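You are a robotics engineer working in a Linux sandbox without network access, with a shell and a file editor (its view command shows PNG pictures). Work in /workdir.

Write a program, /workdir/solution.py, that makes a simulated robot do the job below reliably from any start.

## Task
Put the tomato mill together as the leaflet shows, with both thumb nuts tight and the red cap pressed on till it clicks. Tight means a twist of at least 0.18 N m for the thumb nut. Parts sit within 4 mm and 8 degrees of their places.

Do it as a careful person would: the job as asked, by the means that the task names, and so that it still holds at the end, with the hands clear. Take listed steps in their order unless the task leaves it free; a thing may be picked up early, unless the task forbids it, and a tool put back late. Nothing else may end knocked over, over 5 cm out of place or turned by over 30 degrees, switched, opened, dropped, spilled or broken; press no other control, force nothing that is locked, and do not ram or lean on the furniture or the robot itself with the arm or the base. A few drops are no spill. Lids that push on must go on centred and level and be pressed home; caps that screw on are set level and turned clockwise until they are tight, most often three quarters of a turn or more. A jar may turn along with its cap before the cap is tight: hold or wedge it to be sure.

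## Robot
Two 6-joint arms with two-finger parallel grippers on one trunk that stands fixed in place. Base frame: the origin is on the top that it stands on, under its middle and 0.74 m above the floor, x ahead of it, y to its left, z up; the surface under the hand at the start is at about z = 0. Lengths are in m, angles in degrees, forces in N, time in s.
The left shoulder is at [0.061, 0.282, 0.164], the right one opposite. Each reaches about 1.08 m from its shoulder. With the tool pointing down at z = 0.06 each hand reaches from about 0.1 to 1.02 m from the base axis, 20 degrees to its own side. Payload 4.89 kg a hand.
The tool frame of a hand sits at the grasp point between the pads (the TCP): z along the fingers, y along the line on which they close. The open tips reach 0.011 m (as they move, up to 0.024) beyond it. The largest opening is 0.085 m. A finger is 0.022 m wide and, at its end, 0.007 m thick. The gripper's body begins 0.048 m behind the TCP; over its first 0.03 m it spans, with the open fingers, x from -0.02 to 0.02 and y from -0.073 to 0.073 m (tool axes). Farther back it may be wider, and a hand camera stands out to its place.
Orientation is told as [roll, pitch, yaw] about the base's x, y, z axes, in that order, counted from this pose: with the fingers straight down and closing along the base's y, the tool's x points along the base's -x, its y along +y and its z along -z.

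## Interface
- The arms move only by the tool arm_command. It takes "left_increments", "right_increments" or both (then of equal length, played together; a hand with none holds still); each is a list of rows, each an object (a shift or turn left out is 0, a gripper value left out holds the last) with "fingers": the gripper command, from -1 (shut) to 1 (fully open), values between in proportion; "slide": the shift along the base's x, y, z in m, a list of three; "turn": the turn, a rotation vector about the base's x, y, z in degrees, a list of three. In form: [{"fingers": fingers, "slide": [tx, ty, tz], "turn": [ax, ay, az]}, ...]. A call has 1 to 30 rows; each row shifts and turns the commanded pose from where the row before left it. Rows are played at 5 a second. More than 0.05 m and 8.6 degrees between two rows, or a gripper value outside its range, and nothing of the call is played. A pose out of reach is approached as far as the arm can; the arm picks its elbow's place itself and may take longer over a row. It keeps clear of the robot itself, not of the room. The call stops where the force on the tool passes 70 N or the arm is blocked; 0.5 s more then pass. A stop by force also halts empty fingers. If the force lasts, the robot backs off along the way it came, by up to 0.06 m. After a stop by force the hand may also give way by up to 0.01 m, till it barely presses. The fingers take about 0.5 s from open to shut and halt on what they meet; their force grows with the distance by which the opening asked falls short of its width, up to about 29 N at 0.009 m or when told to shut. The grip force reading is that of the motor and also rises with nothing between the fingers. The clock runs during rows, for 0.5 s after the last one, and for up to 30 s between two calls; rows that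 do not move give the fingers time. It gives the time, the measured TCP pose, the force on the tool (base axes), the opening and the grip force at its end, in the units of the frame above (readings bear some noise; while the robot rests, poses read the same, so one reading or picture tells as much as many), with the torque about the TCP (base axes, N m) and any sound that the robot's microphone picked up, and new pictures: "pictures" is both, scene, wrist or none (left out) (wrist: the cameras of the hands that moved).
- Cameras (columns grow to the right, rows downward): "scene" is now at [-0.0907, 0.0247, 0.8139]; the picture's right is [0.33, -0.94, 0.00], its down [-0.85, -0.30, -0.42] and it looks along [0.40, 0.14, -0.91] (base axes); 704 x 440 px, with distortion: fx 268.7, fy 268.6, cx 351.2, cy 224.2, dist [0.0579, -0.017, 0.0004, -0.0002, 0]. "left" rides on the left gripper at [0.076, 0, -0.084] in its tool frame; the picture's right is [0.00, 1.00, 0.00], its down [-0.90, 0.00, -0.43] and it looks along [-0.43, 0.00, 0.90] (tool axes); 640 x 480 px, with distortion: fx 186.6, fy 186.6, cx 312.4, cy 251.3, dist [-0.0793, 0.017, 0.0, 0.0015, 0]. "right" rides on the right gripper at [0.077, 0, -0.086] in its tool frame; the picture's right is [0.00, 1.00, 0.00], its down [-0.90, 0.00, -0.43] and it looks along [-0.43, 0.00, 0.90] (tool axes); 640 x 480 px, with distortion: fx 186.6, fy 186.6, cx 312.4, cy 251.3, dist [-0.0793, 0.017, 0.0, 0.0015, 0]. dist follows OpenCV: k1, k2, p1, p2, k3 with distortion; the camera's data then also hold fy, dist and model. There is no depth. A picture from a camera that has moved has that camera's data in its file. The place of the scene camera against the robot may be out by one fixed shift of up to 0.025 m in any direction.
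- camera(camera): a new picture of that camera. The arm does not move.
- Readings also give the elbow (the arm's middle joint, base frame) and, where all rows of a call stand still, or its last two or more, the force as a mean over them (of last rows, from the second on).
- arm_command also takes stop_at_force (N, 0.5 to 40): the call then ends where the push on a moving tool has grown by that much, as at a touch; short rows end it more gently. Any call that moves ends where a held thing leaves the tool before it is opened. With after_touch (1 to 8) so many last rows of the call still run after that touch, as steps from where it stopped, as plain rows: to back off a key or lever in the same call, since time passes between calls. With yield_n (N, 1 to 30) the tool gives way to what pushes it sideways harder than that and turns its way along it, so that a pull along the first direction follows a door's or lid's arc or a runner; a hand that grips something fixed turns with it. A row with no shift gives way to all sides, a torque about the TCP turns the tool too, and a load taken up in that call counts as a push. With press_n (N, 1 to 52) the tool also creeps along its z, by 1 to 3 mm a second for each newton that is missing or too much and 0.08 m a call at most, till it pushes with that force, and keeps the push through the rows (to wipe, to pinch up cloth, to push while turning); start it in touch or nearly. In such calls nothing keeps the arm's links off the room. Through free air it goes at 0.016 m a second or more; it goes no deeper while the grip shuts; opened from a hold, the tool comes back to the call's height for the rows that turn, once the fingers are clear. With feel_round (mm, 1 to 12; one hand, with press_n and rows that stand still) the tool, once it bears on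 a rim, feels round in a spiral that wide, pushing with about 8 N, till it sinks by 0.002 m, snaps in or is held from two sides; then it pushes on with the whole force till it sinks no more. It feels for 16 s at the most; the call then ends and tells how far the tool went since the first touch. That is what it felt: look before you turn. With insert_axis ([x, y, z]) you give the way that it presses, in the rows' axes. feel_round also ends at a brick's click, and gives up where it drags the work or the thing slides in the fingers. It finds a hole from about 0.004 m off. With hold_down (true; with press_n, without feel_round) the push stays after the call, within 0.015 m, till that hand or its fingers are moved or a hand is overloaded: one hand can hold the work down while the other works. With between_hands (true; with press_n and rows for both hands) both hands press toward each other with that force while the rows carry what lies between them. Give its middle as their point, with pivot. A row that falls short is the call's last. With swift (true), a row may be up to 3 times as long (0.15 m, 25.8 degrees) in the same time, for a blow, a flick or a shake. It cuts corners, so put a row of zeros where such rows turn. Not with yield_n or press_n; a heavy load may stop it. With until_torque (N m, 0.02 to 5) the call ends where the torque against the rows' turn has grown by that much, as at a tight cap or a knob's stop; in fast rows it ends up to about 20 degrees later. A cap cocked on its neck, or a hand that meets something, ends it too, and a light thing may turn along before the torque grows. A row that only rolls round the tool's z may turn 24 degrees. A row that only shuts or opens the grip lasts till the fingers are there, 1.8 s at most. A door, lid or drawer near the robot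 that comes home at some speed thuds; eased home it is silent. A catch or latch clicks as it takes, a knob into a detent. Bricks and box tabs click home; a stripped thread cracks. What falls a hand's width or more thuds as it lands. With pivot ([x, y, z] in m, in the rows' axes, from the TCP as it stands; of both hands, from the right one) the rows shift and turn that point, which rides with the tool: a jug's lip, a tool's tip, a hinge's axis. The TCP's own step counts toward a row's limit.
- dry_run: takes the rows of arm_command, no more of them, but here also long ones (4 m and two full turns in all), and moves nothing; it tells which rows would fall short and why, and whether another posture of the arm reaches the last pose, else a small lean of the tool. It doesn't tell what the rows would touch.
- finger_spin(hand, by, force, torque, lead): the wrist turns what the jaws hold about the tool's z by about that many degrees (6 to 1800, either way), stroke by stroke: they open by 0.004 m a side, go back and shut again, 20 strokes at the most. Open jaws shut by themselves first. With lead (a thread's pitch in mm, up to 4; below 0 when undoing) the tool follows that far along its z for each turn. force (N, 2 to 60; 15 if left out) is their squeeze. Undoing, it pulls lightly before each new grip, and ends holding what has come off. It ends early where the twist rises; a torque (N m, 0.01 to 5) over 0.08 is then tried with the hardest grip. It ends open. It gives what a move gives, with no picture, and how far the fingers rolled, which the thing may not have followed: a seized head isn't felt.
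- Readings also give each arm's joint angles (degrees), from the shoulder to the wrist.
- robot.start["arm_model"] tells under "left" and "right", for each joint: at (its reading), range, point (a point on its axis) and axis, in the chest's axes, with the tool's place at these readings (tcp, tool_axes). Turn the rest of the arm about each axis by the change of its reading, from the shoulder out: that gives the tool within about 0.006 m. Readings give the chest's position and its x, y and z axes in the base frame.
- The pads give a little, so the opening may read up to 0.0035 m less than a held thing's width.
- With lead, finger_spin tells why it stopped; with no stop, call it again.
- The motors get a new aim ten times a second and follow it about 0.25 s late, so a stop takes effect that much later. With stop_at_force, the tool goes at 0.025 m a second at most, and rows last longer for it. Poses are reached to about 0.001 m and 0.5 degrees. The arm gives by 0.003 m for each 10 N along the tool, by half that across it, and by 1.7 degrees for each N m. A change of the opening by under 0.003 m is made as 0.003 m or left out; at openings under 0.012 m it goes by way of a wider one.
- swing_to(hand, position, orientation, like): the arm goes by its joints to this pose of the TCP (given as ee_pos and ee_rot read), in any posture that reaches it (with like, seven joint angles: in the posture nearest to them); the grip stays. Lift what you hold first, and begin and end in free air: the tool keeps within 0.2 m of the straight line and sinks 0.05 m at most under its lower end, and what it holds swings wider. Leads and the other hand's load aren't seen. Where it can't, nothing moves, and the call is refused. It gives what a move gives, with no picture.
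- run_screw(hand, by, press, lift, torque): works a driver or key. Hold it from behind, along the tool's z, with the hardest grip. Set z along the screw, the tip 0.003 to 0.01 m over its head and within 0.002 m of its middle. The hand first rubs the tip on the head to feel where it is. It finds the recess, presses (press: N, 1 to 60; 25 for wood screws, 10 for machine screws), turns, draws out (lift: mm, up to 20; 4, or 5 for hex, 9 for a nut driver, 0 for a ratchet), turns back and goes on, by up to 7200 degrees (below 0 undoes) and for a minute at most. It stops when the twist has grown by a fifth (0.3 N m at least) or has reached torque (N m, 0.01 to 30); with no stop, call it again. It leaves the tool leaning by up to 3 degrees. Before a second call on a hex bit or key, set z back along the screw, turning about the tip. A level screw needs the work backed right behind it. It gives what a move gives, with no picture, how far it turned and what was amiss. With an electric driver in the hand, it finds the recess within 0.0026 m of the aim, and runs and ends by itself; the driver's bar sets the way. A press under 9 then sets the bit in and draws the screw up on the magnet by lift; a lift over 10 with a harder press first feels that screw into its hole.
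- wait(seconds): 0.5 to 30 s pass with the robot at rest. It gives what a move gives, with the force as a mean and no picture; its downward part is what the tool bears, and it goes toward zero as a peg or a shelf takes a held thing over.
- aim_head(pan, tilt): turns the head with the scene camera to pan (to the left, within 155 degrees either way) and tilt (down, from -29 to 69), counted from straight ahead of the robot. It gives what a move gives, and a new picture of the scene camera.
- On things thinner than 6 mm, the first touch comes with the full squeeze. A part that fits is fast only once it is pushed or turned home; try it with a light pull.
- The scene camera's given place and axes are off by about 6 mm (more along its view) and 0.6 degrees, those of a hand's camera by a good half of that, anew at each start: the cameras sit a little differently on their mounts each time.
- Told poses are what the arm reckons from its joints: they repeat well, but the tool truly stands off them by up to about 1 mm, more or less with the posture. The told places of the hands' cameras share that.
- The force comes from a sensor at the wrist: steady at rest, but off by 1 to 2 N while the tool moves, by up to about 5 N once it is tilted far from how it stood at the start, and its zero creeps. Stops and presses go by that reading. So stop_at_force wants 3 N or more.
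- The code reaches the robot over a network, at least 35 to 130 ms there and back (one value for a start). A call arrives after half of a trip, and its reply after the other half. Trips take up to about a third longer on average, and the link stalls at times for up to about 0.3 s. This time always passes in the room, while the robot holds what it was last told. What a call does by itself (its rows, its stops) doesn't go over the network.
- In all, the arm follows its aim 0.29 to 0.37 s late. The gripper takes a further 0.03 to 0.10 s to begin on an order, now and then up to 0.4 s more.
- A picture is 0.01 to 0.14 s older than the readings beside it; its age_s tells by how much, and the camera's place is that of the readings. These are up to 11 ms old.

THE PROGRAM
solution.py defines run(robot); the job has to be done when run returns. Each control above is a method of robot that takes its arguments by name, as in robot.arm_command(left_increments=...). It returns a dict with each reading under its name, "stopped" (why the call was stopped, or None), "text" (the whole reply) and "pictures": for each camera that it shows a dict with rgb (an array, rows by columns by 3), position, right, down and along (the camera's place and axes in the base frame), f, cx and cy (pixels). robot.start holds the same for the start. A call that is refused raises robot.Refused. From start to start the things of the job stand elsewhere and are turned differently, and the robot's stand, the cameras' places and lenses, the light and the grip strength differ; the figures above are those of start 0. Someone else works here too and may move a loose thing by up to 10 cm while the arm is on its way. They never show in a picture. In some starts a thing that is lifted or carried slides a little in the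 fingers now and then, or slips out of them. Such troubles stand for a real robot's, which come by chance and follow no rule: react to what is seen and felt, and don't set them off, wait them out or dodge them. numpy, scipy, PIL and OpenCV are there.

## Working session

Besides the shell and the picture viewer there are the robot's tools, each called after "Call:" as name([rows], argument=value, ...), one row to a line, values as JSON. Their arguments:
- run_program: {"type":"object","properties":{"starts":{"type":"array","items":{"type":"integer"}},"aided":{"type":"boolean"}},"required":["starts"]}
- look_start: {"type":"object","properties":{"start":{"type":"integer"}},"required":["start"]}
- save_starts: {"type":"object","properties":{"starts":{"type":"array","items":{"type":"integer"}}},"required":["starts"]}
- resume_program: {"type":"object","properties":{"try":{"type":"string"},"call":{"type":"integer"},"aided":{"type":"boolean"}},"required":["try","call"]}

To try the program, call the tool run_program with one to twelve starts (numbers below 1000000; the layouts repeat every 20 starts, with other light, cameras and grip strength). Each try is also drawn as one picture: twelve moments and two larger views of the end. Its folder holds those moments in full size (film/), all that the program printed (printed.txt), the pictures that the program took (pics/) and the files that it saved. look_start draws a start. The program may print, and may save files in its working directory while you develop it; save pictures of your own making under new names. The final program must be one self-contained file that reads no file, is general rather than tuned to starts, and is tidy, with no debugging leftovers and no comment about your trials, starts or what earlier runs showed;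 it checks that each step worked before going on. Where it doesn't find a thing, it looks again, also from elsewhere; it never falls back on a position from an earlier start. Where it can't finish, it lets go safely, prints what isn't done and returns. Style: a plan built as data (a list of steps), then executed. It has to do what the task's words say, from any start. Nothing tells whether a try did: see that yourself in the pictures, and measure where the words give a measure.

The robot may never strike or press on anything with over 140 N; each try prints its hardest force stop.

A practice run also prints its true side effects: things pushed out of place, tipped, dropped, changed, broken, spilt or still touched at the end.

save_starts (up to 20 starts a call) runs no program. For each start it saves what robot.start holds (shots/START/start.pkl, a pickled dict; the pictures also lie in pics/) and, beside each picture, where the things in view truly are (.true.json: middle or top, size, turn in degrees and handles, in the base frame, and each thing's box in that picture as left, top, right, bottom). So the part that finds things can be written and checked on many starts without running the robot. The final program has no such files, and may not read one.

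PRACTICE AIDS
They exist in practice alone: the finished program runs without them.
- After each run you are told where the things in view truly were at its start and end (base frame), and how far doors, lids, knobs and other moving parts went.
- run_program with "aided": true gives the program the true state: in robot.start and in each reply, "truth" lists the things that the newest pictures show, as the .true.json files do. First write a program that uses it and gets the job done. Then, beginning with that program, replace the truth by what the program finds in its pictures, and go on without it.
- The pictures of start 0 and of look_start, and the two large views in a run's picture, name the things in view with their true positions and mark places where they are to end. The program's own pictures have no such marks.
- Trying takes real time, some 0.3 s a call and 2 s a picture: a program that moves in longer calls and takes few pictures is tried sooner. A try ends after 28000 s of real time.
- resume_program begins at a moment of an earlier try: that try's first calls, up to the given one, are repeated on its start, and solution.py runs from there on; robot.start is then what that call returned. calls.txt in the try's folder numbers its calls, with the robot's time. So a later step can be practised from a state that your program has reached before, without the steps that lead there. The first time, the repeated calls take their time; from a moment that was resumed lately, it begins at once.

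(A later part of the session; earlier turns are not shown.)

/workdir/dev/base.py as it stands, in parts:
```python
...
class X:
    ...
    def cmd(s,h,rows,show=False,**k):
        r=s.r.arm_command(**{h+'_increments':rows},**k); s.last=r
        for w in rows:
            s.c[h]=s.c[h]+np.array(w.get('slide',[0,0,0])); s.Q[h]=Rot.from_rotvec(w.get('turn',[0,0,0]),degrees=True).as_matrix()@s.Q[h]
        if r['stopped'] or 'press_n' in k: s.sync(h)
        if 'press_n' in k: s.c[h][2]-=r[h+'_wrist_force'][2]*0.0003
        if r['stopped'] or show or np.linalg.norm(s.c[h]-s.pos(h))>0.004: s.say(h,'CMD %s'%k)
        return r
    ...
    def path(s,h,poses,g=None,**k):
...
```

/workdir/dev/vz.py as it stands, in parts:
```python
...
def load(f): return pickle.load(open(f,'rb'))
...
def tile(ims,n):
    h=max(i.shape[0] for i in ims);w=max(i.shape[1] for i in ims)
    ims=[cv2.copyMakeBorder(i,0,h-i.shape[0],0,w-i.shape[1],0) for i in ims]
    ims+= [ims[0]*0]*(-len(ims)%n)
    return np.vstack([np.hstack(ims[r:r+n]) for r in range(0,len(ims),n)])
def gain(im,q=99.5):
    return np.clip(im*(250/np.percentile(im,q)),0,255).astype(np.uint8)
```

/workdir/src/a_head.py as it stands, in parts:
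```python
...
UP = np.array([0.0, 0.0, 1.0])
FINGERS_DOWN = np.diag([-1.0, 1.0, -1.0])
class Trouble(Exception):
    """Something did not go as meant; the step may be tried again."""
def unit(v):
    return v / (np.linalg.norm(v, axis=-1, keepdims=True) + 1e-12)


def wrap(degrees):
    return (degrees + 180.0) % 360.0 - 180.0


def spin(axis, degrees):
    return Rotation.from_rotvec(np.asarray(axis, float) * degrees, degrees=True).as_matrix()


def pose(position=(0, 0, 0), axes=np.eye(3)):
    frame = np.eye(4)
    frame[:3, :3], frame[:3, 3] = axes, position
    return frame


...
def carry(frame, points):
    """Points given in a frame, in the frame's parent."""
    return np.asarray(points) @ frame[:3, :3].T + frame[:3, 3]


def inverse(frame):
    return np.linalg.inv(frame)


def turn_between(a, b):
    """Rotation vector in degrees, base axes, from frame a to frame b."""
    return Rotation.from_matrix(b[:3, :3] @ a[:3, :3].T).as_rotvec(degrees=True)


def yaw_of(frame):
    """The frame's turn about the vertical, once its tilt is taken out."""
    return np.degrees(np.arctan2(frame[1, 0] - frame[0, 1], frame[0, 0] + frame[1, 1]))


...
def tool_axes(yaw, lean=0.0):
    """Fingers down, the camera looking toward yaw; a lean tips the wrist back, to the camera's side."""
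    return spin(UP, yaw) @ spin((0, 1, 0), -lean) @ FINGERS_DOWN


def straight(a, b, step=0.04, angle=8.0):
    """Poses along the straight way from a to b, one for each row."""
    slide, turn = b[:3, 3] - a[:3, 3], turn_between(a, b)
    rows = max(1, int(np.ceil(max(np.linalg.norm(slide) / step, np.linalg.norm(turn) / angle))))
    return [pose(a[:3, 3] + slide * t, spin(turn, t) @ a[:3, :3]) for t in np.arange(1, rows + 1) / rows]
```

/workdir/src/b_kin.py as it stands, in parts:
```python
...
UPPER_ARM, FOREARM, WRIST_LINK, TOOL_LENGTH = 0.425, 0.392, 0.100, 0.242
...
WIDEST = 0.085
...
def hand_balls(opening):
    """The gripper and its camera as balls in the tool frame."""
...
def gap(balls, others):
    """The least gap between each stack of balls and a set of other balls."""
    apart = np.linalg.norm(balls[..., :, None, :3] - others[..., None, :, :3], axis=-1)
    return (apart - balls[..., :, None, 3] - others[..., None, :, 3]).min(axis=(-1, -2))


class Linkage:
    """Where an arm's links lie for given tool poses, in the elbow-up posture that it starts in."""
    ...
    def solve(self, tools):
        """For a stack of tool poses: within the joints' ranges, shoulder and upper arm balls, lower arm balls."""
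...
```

View /workdir/v/a.png

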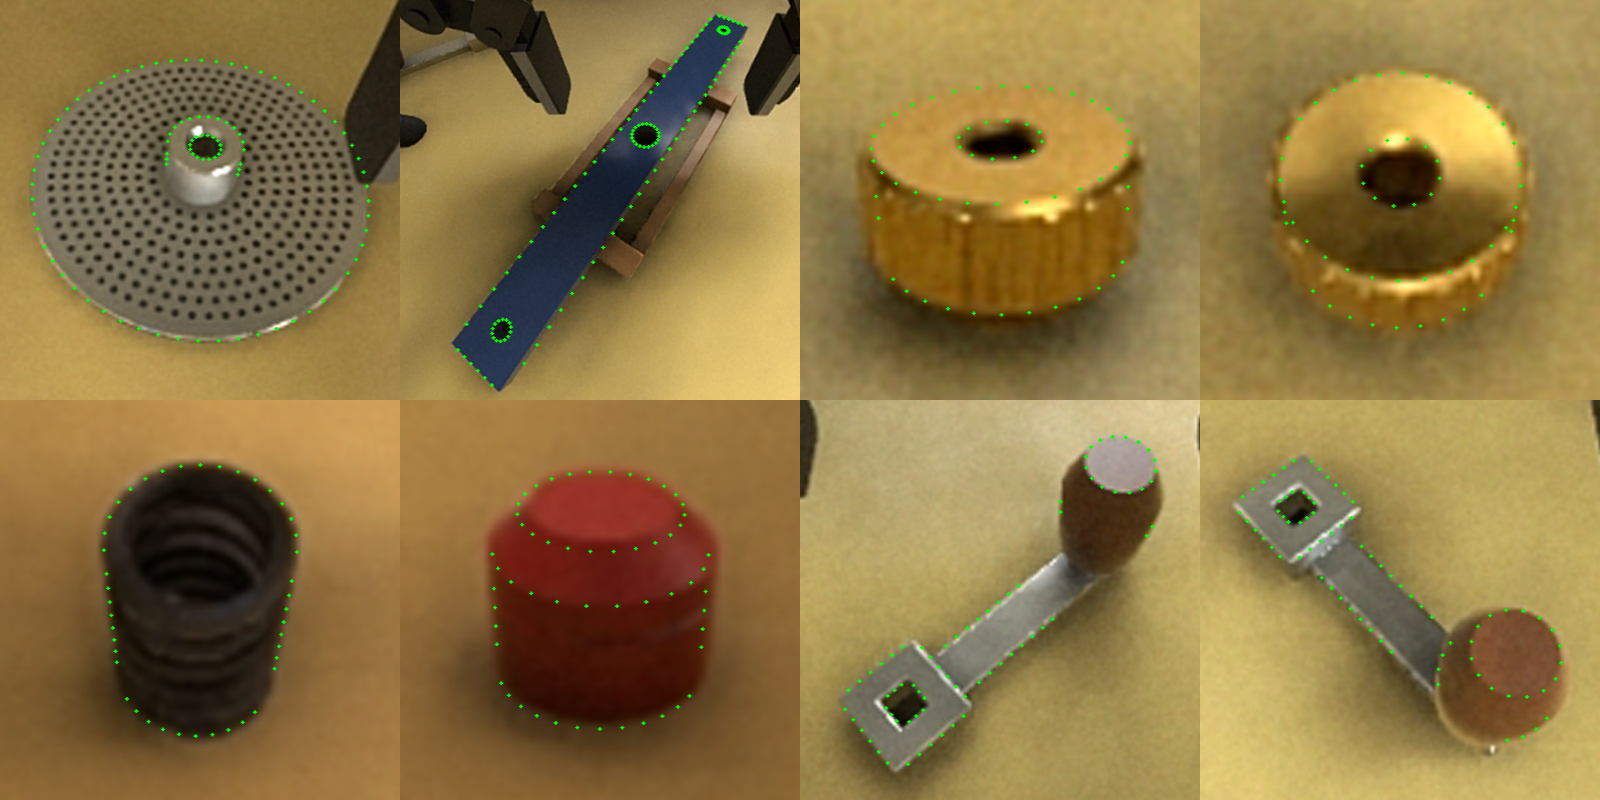

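```bash
cd /workdir
cat > src/c_shapes.py <<'EOF'


# ---------------------------------------------------------------- the things' shapes
# Sizes are written in mm and kept in m. A solid tells its signed distance and its edges (points and tangents).

MM = 0.001


def segment(a, b, spacing):
    a, b = np.asarray(a, float), np.asarray(b, float)
    count = max(2, int(np.linalg.norm(b - a) / spacing))
    points = a + (b - a) * ((np.arange(count) + 0.5) / count)[:, None]
    return np.hstack([points, np.tile(unit(b - a), (count, 1))])


def ring(centre, radius, z, spacing):
    count = max(10, int(2 * np.pi * radius / spacing))
    angle = (np.arange(count) + 0.5) * 2 * np.pi / count
    cos, sin = np.cos(angle), np.sin(angle)
    return np.stack([centre[0] + radius * cos, centre[1] + radius * sin, z + 0 * cos, -sin, cos, 0 * cos], 1)


def overhang(*excess):
    """Signed distance from how far a point lies beyond each pair of faces."""
    excess = np.stack(excess)
    return np.sqrt((np.maximum(excess, 0) ** 2).sum(0)) + np.minimum(excess.max(0), 0)


class Round:
    """A cylinder or cone, perhaps bored. shows: t, b (top, bottom), T, B (the same of the bore), s (sides)."""

    def __init__(self, colour, z, radius, bore=0, at=(0, 0), shows="tbTs"):
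        self.colour, self.shows = colour, shows
        self.z, self.at = np.multiply(z, MM), np.multiply(at, MM)
        self.radius, self.bore = np.broadcast_to(radius, 2) * MM, np.broadcast_to(bore, 2) * MM

    def distance(self, p):
        r, z = np.hypot(p[..., 0] - self.at[0], p[..., 1] - self.at[1]), p[..., 2]
        radial = r - np.interp(z, self.z, self.radius)
        if self.bore.any():
            radial = np.maximum(radial, np.interp(z, self.z, self.bore) - r)
        slope = (self.radius[1] - self.radius[0]) / (self.z[1] - self.z[0])
        return overhang(radial / np.hypot(1, slope), np.maximum(self.z[0] - z, z - self.z[1]))

    def edges(self, eye, spacing):
        rims = {"b": (self.radius[0], 0), "t": (self.radius[1], 1), "B": (self.bore[0], 0), "T": (self.bore[1], 1)}
        found = [ring(self.at, r, self.z[end], spacing) for key, (r, end) in rims.items() if key in self.shows and r]
        dx, dy = eye[:2] - self.at
        level = self.radius[0] + (self.radius[1] - self.radius[0]) * (eye[2] - self.z[0]) / (self.z[1] - self.z[0])
        if "s" in self.shows and abs(level) < np.hypot(dx, dy):
            for angle in np.arctan2(dy, dx) + np.array([-1, 1]) * np.arccos(level / np.hypot(dx, dy)):
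                out = np.array([np.cos(angle), np.sin(angle)])
                found.append(segment(*[(*(self.at + out * r), z) for r, z in zip(self.radius, self.z)], spacing))
        return found

    def points(self, spacing):
        levels = np.linspace(*self.z, int(np.ptp(self.z) / spacing) + 2)
        found = []
        for z in levels:
            inner, outer = np.interp(z, self.z, self.bore), np.interp(z, self.z, self.radius)
            count = int((outer - inner) / spacing) + 1
            found += [ring(self.at, inner + (outer - inner) * (k + 0.5) / count, z, spacing) for k in range(count)]
        return np.vstack(found)[:, :3]


class Block:
    """A box, with round holes (x, radius) or a square one marked on its faces, perhaps leant back about x."""

    def __init__(self, colour, x, y, z, holes=(), square=0, lean=0, shows=True):
        self.colour, self.holes, self.square, self.shows = colour, holes, square * MM, shows
        self.low, self.high = np.transpose([x, y, z]) * MM
        self.axes = spin((1, 0, 0), -lean)

    def distance(self, p):
        p = p @ self.axes
        return overhang(*np.moveaxis(np.maximum(self.low - p, p - self.high), -1, 0))

    def edges(self, eye, spacing):
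        if not self.shows:
            return []
        corners = [np.where([i & 1, i & 2, i & 4], self.high, self.low) for i in range(8)]
        found = [segment(corners[i], corners[i | bit], spacing) for i in range(8) for bit in (1, 2, 4) if not i & bit]
        face = self.high[2] if eye[2] > self.high[2] else self.low[2]
        found += [ring((x * MM, 0), radius * MM, face, spacing / 2) for x, radius in self.holes]
        if self.square:
            a = self.square
            found += [segment((a * u, a * v, face), (-a * v, a * u, face), spacing) for u in (-1, 1) for v in (-1, 1)]
        return [np.hstack([e[:, :3] @ self.axes.T, e[:, 3:] @ self.axes.T]) for e in found]

    def points(self, spacing):
        counts = ((self.high - self.low) / spacing).astype(int) + 1
        grid = np.stack(np.meshgrid(*[(np.arange(n) + 0.5) / n for n in counts]), -1).reshape(-1, 3)
        return (self.low + grid * (self.high - self.low)) @ self.axes.T


class Blade:
    """The paddle's blade: five sixths of a turn of a screw."""

    colour, SWEEP, INNER, OUTER = "steel", np.radians(300), 0.014, 0.049

    def height(self, angle):
        return 0.0223 - 0.0188 * angle / self.SWEEP

    def at(self, radius, angle):
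        return np.stack([radius * np.cos(angle), radius * np.sin(angle), self.height(angle) + 0 * radius], -1)

    def distance(self, p):
        r, angle = np.hypot(p[..., 0], p[..., 1]), np.arctan2(p[..., 1], p[..., 0]) % (2 * np.pi)
        past = np.minimum(angle - self.SWEEP, 2 * np.pi - angle) * r
        return overhang(r - self.OUTER, np.abs(p[..., 2] - self.height(angle) + 0.0004) - 0.0008,
                        np.where(angle > self.SWEEP, past, -1))

    def edges(self, eye, spacing):
        angle = np.linspace(0.04, self.SWEEP - 0.04, int(self.SWEEP * self.OUTER / spacing))
        rim = self.at(self.OUTER, angle)
        return [np.hstack([rim, unit(self.at(self.OUTER, angle + 0.01) - rim)])] + [
            segment(self.at(self.INNER + 0.002, end), self.at(self.OUTER, end), spacing / 1.5) for end in (0.0, self.SWEEP)]

    def points(self, spacing):
        return np.vstack([self.at(r, np.linspace(0.1, self.SWEEP - 0.1, int(self.SWEEP * r / spacing) + 2))
                          for r in np.arange(self.OUTER - 0.003, self.INNER, -spacing)])


class Shape:
    """A kind of thing: its solids, and how far apart its edges are sampled."""

    def __init__(self, solids, spacing):
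        self.solids, self.spacing = solids, spacing * MM
        clouds = [solid.points(self.spacing * 2) for solid in solids]
        self.cloud = np.vstack(clouds)
        self.colours = np.concatenate([[solid.colour] * len(cloud) for solid, cloud in zip(solids, clouds)])
        self.middle = (self.cloud.min(0) + self.cloud.max(0)) / 2
        self.extent = np.linalg.norm(self.cloud - self.middle, axis=1).max() + self.spacing * 2

    def distance(self, points):
        return np.min([solid.distance(points) for solid in self.solids], axis=0)

    def edges(self, eye):
        return np.vstack([edge for solid in self.solids for edge in solid.edges(eye, self.spacing)])


STUD_X, STUD_TOP, RIM_TOP, LEDGE = 0.102, 0.154, 0.130, 0.070

SHAPES = {
    "bowl": Shape([Round("blue", (126.3, 130.1), 90.85, 84.9, shows="tB"),
                   Round("cream", (77.6, 126.3), (56.5, 87.5), (54, 84.9), shows="B"),
                   Round("cream", (66.7, 70), 56.5, 45.7, shows="B"),
                   Round("cream", (70, 77.6), 56.5, 54, shows="")]
                  + [Block("blue", sorted((s * 88, s * 115.8)), (-12.75, 12.75), (122, 129.7)) for s in (-1, 1)]
                  + [Round("steel", (130, 154), 3, at=(s * 102, 0), shows="s") for s in (-1, 1)]
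                  + [Round("blue", z, r, at=(s * at, t * at), shows="") for s in (-1, 1) for t in (-1, 1)
                     for z, r, at in (((0, 72), 8, 71), ((72, 108), 10, 64))], 4),
    "sieve": Shape([Round("steel", (0, 2.6), 52.8, shows="tb"), Round("steel", (2.6, 18.5), 11, 4.5, shows="tTs")], 3),
    "paddle": Shape([Blade(), Round("steel", (0, 14), 3.7, shows=""), Round("steel", (14, 23.2), 14.2, shows="t"),
                     Round("steel", (23.2, 68.6), 6.35, shows="ts"),
                     Block("steel", (-4.25, 4.25), (-4.25, 4.25), (68.6, 80)),
                     Round("steel", (80, 90), 2.6, shows="ts")], 3),
    "spring": Shape([Round("black", (1.5, 31.5), 10.2, 7.2, shows="tbs")], 2),
    "bridge": Shape([Block("blue", (-115.9, 115.9), (-12.95, 12.95), (0, 8), holes=((-102, 3.6), (0, 7.05), (102, 3.6)))], 4),
    "nut": Shape([Round("brass", (5, 16), 11.9, 3.7), Round("brass", (0, 5), 7, 3.7, shows="")], 2),
    "crank": Shape([Block("steel", (-12, 12), (-12, 12), (0, 10.3), square=4.4),
                    Block("steel", (12, 76), (-6.75, 6.75), (0, 5)),
                    Round("wood", (5, 28), (9, 12.3), at=(68, 0), shows="s"),
                    Round("wood", (28, 46), (12.3, 8), at=(68, 0), shows="ts")], 2.5),
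    "cap": Shape([Round("red", (0, 13.7), 10.8), Round("red", (13.7, 18), (10.8, 7.8), shows="ts")], 2),
    "paddle holder": Shape([Round("wood", (0, 6), 45, shows="tb"), Round("wood", (6, 28), 10, 4.5, shows="tTs")], 3),
    "bridge holder": Shape([Block("wood", (s * 55 - 6, s * 55 + 6), (-30, 30), (0, 12)) for s in (-1, 1)]
                           + [Block("wood", (-49, 49), (s * 26 - 4, s * 26 + 4), (0, 5)) for s in (-1, 1)], 4),
    "leaflet": Shape([Block("paper", (-210, 210), (0, 3), (0, 323), lean=35),
                      Block("none", (-190, 190), (130, 190), (0, 170), shows=False)], 10),
}


class Thing:
    """A shape at a pose."""

    def __init__(self, kind, frame):
        self.kind, self.shape, self.frame = kind, SHAPES[kind], frame

    @property
    def middle(self):
        return carry(self.frame, self.shape.middle)

    def distance(self, points, within=0.06):
        """Signed distance of points in the base frame; beyond `within` only a lower bound."""
        apart = np.linalg.norm(points - self.middle, axis=-1) - self.shape.extent
        near = apart < within
        apart[near] = self.shape.distance(carry(inverse(self.frame), points[near]))
        return apart
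EOF
cat > src/e_arm.py <<'EOF'


# ---------------------------------------------------------------- moving an arm

SELF_MARGIN = 0.031
CEILING = 0.38


class Arm:
    """One arm: its readings, the pose it was last told, and the moves it can make."""

    def __init__(self, cell, side):
        self.cell, self.side = cell, side
        self.linkage = Linkage(side, cell.reply)
        self.aim = self.tool
        self.mount = np.eye(4)
        self.load = None
        self.parked = False

    def read(self, name):
        return self.cell.reply[f"{self.side}_{name}"]

    @property
    def tool(self):
        turn = Rotation.from_euler("xyz", self.read("ee_rot"), degrees=True).as_matrix()
        return pose(self.read("ee_pos"), turn @ FINGERS_DOWN)

    @property
    def other(self):
        return self.cell.arms["right" if self.side == "left" else "left"]

    def balls(self, tools, opening, load=None):
        """The hand, and what it holds, as balls for a stack of tool poses."""
        own = hand_balls(opening)
        if load:
            cloud = load.shape.cloud[::max(1, len(load.shape.cloud) // 90)]
            own = np.vstack([own, np.c_[carry(load.frame, cloud), np.full(len(cloud), 0.003)]])
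        centres = np.einsum("nij,kj->nki", tools[:, :3, :3], own[:, :3]) + tools[:, None, :3, 3]
        return np.concatenate([centres, np.broadcast_to(own[:, 3:], centres.shape[:2] + (1,))], -1)

    def body(self, tool=None):
        """The whole arm as balls."""
        tools = (self.tool if tool is None else tool)[None]
        _, upper, lower = self.linkage.solve(tools)
        return np.vstack([self.linkage.column, upper[0], lower[0], self.balls(tools, WIDEST)[0, :8]])

    def room(self, tools, opening, things, load=None, other=None):
        """The least gap to the things and to the robot at each tool pose; negative where the arm cannot go."""
        tools = np.asarray(tools)
        ok, upper, lower = self.linkage.solve(tools)
        least = np.full(len(tools), -1.0)
        tools, upper, lower = tools[ok], upper[ok], lower[ok]
        if not ok.any():
            return least
        hand = self.balls(tools, opening, load)
        moving, bulk = np.concatenate([hand, lower], 1), np.concatenate([hand[:, :8], lower], 1)
        other = self.other.body() if other is None else other
        gaps = [gap(bulk, other) - SELF_MARGIN, gap(upper, other) - SELF_MARGIN,
                gap(bulk[:, np.r_[:8, -8:0]], upper[:, :12]) - SELF_MARGIN,
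                gap(hand[:, :8], lower[:, :11]) - SELF_MARGIN,
                gap(bulk, self.linkage.column) - SELF_MARGIN,
                gap(np.concatenate([moving, upper], 1), Linkage.MAST),
                gap(hand, np.vstack([other[:21], self.linkage.column])) - 0.008,
                (bulk[..., 2] - bulk[..., 3]).min(1)]
        gaps += [(thing.distance(moving[..., :3], 0.08) - moving[..., 3]).min(1) for thing in things]
        least[ok] = np.min(gaps, axis=0)
        return least

    def arc(self, a, b):
        """Poses from a to b round the arm's base, the wrist turning the way that its joint allows."""
        hub, ends = self.linkage.hub, []
        for tool in (a, b):
            dx, dy = tool[:2, 3] - hub[:2]
            upright = pose(axes=tool[:3, :3] @ FINGERS_DOWN)
            bearing, yaw = self.linkage.bearing(tool[:3, 3] - tool[:3, 2] * TOOL_LENGTH), yaw_of(upright)
            lean = Rotation.from_matrix(spin(UP, -yaw) @ upright[:3, :3]).as_rotvec(degrees=True)
            ends.append([np.degrees(np.arctan2(dy, dx)), np.hypot(dx, dy), tool[2, 3], bearing + wrap(yaw - bearing), *lean])
        first, change = np.array(ends[0]), np.subtract(ends[1], ends[0])
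        length = np.hypot(np.radians(change[0]) * max(ends[0][1], ends[1][1]), change[1])
        rows = max(1, int(np.ceil(max(length / 0.034, np.linalg.norm(change[3:]) / 7.5))))
        poses = []
        for t in np.arange(rows + 1) / rows:
            around, far, z, yaw, *lean = first + change * t
            position = hub * (1, 1, 0) + spin(UP, around)[:, 0] * far + UP * z
            poses.append(pose(position, spin(UP, yaw) @ spin(lean, 1) @ FINGERS_DOWN))
        return np.array(poses)

    def route(self, a, b, opening, things, load=None, other=None):
        """The cheapest heights along the arc from a to b: its poses and cost, or None where there is no way."""
        track = self.arc(a, b)
        levels = np.arange(min(a[2, 3], b[2, 3]), max(CEILING, a[2, 3], b[2, 3]) + 0.012, 0.024)
        first, last = np.abs(levels - a[2, 3]).argmin(), np.abs(levels - b[2, 3]).argmin()
        grid = np.repeat(track[:, None], len(levels), 1)
        grid[:, :, 2, 3] = levels
        grid[0, first], grid[-1, last] = a, b
        room = np.array([self.room(column, opening, things, load, other) for column in grid])
        room[0, first] = max(room[0, first], 0.003)
        toll = np.where(room > 0.002, 1 + 3 * levels + 30 * np.maximum(1 - room / 0.03, 0) ** 2, np.inf)
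        costs, queue, before = {}, [(0.0, (0, first), None)], {}
        while queue:
            cost, node, parent = heapq.heappop(queue)
            if node in costs:
                continue
            costs[node], before[node] = cost, parent
            for step, climb in ((0, 1), (0, -1), (1, 0), (1, 1), (1, -1)):
                i, j = node[0] + step, node[1] + climb
                if i < len(track) and 0 <= j < len(levels):
                    price = max(toll[i, j], toll[node[0], j], toll[i, node[1]] if step else 0)
                    if np.isfinite(price):
                        heapq.heappush(queue, (cost + price, (i, j), node))
        node = (len(track) - 1, last)
        if node not in costs:
            return None
        cost, poses = costs[node], []
        while before[node]:
            poses.append(grid[node])
            node = before[node]
        return poses[::-1], cost

    def way(self, a, b, opening, things, load=None, other=None):
        """A clear way from a to b, straight along the arc or else by way of a place in the open."""
        direct = self.route(a, b, opening, things, load, other)
        if direct:
            return direct[0]
        for x, y in ((0.36, 0.1), (0.45, 0.35), (0.3, -0.15)):
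            via = pose((x, self.linkage.sign * y, 0.3), tool_axes(-self.linkage.sign * 30))
            legs = [self.route(p, q, opening, things, load, other) for p, q in ((a, via), (via, b))]
            if all(legs):
                return legs[0][0] + legs[1][0]
        return None

    def play(self, poses, opening=None, **options):
        """Send the tool through the poses; True unless it was stopped or fell short."""
        poses = [p for a, b in zip([self.aim] + list(poses), poses) for p in straight(a, b, 0.048, 8.4)]
        for first in range(0, len(poses), 30):
            batch = poses[first:first + 30]
            rows = [{"slide": (b[:3, 3] - a[:3, 3]).tolist(), "turn": turn_between(a, b).tolist()}
                    for a, b in zip([self.aim] + batch, batch)]
            if opening is not None:
                rows[0]["fingers"] = float(np.clip(2 * opening / WIDEST - 1, -1, 1))
            reply = self.cell.call("arm_command", **{f"{self.side}_increments": rows}, **options)
            self.aim = batch[-1]
            if reply["stopped"] or "out of reach" in reply["text"]:
                self.aim = self.tool
                return False
        return True

    def fingers(self, opening):
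        self.play([self.aim], opening)

    def rest_pose(self, bearing=150, far=0.56):
        turn = self.linkage.sign * bearing
        return pose(self.linkage.hub * (1, 1, 0) + spin(UP, turn)[:, 0] * far + UP * 0.36, tool_axes(turn))

    def park(self):
        """Swing the arm back, close in to its base, where it is out of the other's way."""
        if not self.parked:
            self.go(self.rest_pose(10, 0.36), alone=False)
            self.swing([self.rest_pose(115, 0.34), self.rest_pose()])
            self.parked = True

    def swing(self, stations):
        poses = [p for a, b in zip([self.aim] + stations, stations) for p in self.arc(a, b)[1:]]
        if not self.play(poses):
            raise Trouble(f"the {self.side} arm could not swing round")

    def go(self, goal, alone=True):
        """Travel to a pose by a clear way, the other arm parked first."""
        if alone:
            self.other.park()
        if self.parked:
            self.swing([self.rest_pose(115, 0.34), self.rest_pose(10, 0.36)])
            self.parked = False
        poses = self.way(self.aim, goal, self.read("opening"), self.cell.obstacles(), self.load)
        if poses is None:
            raise Trouble(f"the {self.side} arm has no clear way")
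        if not self.play(poses + [goal]):
            raise Trouble(f"the {self.side} arm was stopped on its way")
EOF
sed -i '1i import heapq\n' src/a_head.py
cat src/a_head.py src/b_kin.py src/c_shapes.py src/e_arm.py > solution.py; cat >> solution.py <<'EOF'
import pickle,time
class Cell:
    def __init__(s,robot):
        s.robot=robot;s.reply=robot.start;s.things=[];s.arms={h:Arm(s,h) for h in('left','right')};s.n=0;s.truth=robot.start.get('truth')
    def obstacles(s): return s.things
    def call(s,name,**k):
        r=getattr(s.robot,name)(**k)
        if 'left_ee_pos' in r: s.reply=r
        if r['stopped'] or 'out of reach' in r['text']: print(r['text'])
        return r
    def snap(s,h,tag):
        r=s.robot.camera(camera=h)
        pickle.dump(dict(pic=r['pictures'][h],cam=h,read={k:v for k,v in s.reply.items() if k not in('pictures','truth')},truth=r.get('truth'),keys=list(r)),open('s%03d_%s.pkl'%(s.n,tag),'wb'));s.n+=1
def run(robot):
    c=Cell(robot);t0=time.time()
    T={t['name']:t for t in robot.start['truth']}
    B=np.array(T['mill bowl']['centre'] if 'mill bowl' in T else [0.29,0.15,0])*(1,1,0)
    c.things=[Thing('bowl',pose(B,spin(UP,-90)))]
    if 'leaflet' in T:
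        l=T['leaflet'];R=spin(UP,l['yaw']);c.things.append(Thing('leaflet',pose(np.array(l['centre'])*(1,1,0)-R[:,1]*0.0965,R)))
    for a in c.arms.values():
        if a.aim[2,3]<0.34: a.play([pose((*a.aim[:2,3],0.34),a.aim[:3,:3])])
    for h in('left','right'):
        a=c.arms[h];s=a.linkage.sign
        for x,y,yaw in((0.42,0.3,0),(0.38,0.02,0),(0.3,-0.28,-60)):
            a.go(pose((x,s*y,0.31),tool_axes(s*yaw)));c.snap(h,'survey')
        if 'mill bowl' not in T: continue
        for yaw,z in((-130,0.2),(-40,0.26),(50,0.2)):
            R=tool_axes(s*yaw);a.go(pose(B+UP*z-R[:,0]*0.03,R));c.snap(h,'calib')
    c.snap('scene','scene')
    print('real',time.time()-t0,'cpu',time.process_time())
EOF
```

```text
(no output)
```

Call:
run_program(starts=[33], aided=true)

```text
start 33: the program ran to its end; ended at 67 s after 33 calls; force stops 0; side effects: none; picture: runs/009_start33/film.png
truly, at the start (base frame, m): sieve plate middle [0.135, 0.246, 0.01], turned -91.0 degrees; mill paddle middle [0.38, 0.235, 0.044], turned -52.0 degrees; coil spring middle [0.16, 0.105, 0.016], turned -15.0 degrees; mill bridge middle [0.291, -0.189, 0.016], turned -10.0 degrees; mill crank middle [0.48, -0.019, 0.023], turned -85.0 degrees; thumb nut middle [0.516, -0.183, 0.008], turned 165.0 degrees; thumb nut middle [0.165, -0.278, 0.008], turned 180.0 degrees; crank cap middle [0.469, 0.09, 0.009], turned -155.0 degrees; paddle holder middle [0.442, 0.222, 0.014], turned -96.0 degrees; leaflet middle [0.707, 0.002, 0.133], turned -90.0 degrees; mill bowl middle [0.34, 0.0, 0.077], turned -90.0 degrees; bridge holder middle [0.291, -0.189, 0.006], turned -100.0 degrees
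truly, at the end (base frame, m): sieve plate middle [0.135, 0.246, 0.01], turned -91.0 degrees; mill paddle middle [0.38, 0.235, 0.044], turned -52.0 degrees; coil spring middle [0.16, 0.105, 0.016], turned -15.0 degrees; mill bridge middle [0.291, -0.189, 0.016], turned -10.0 degrees; mill crank middle [0.48, -0.019, 0.023], turned -85.0 degrees; thumb nut middle [0.516, -0.183, 0.008], turned 165.0 degrees; thumb nut middle [0.165, -0.278, 0.008], turned 180.0 degrees; crank cap middle [0.469, 0.09, 0.009], turned -155.0 degrees; mill bowl middle [0.34, 0.0, 0.077], turned -90.0 degrees; bridge holder middle [0.291, -0.189, 0.006], turned -100.0 degrees; paddle holder middle [0.442, 0.222, 0.014], turned -96.0 degrees; leaflet middle [0.707, 0.002, 0.133], turned -90.0 degrees
real 143.74364161491394 cpu 0.952314938
```

```bash
cd /workdir; python3 -c "
import sys;sys.path.insert(0,'dev')
from vz import *
fs=sorted(glob.glob('runs/009*/s0*.pkl'))
print(load(fs[0])['keys'])
ims=[gain(load(f)['pic']['rgb'][::-1,::-1,::-1]) for f in fs if 'survey' in f]
cv2.imwrite('v/a.png',cv2.resize(tile(ims,3),None,fx=.9,fy=.9,interpolation=cv2.INTER_AREA))
"
```

```text
['stopped', 'text', 'taken', 'truth', 'pictures']
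```

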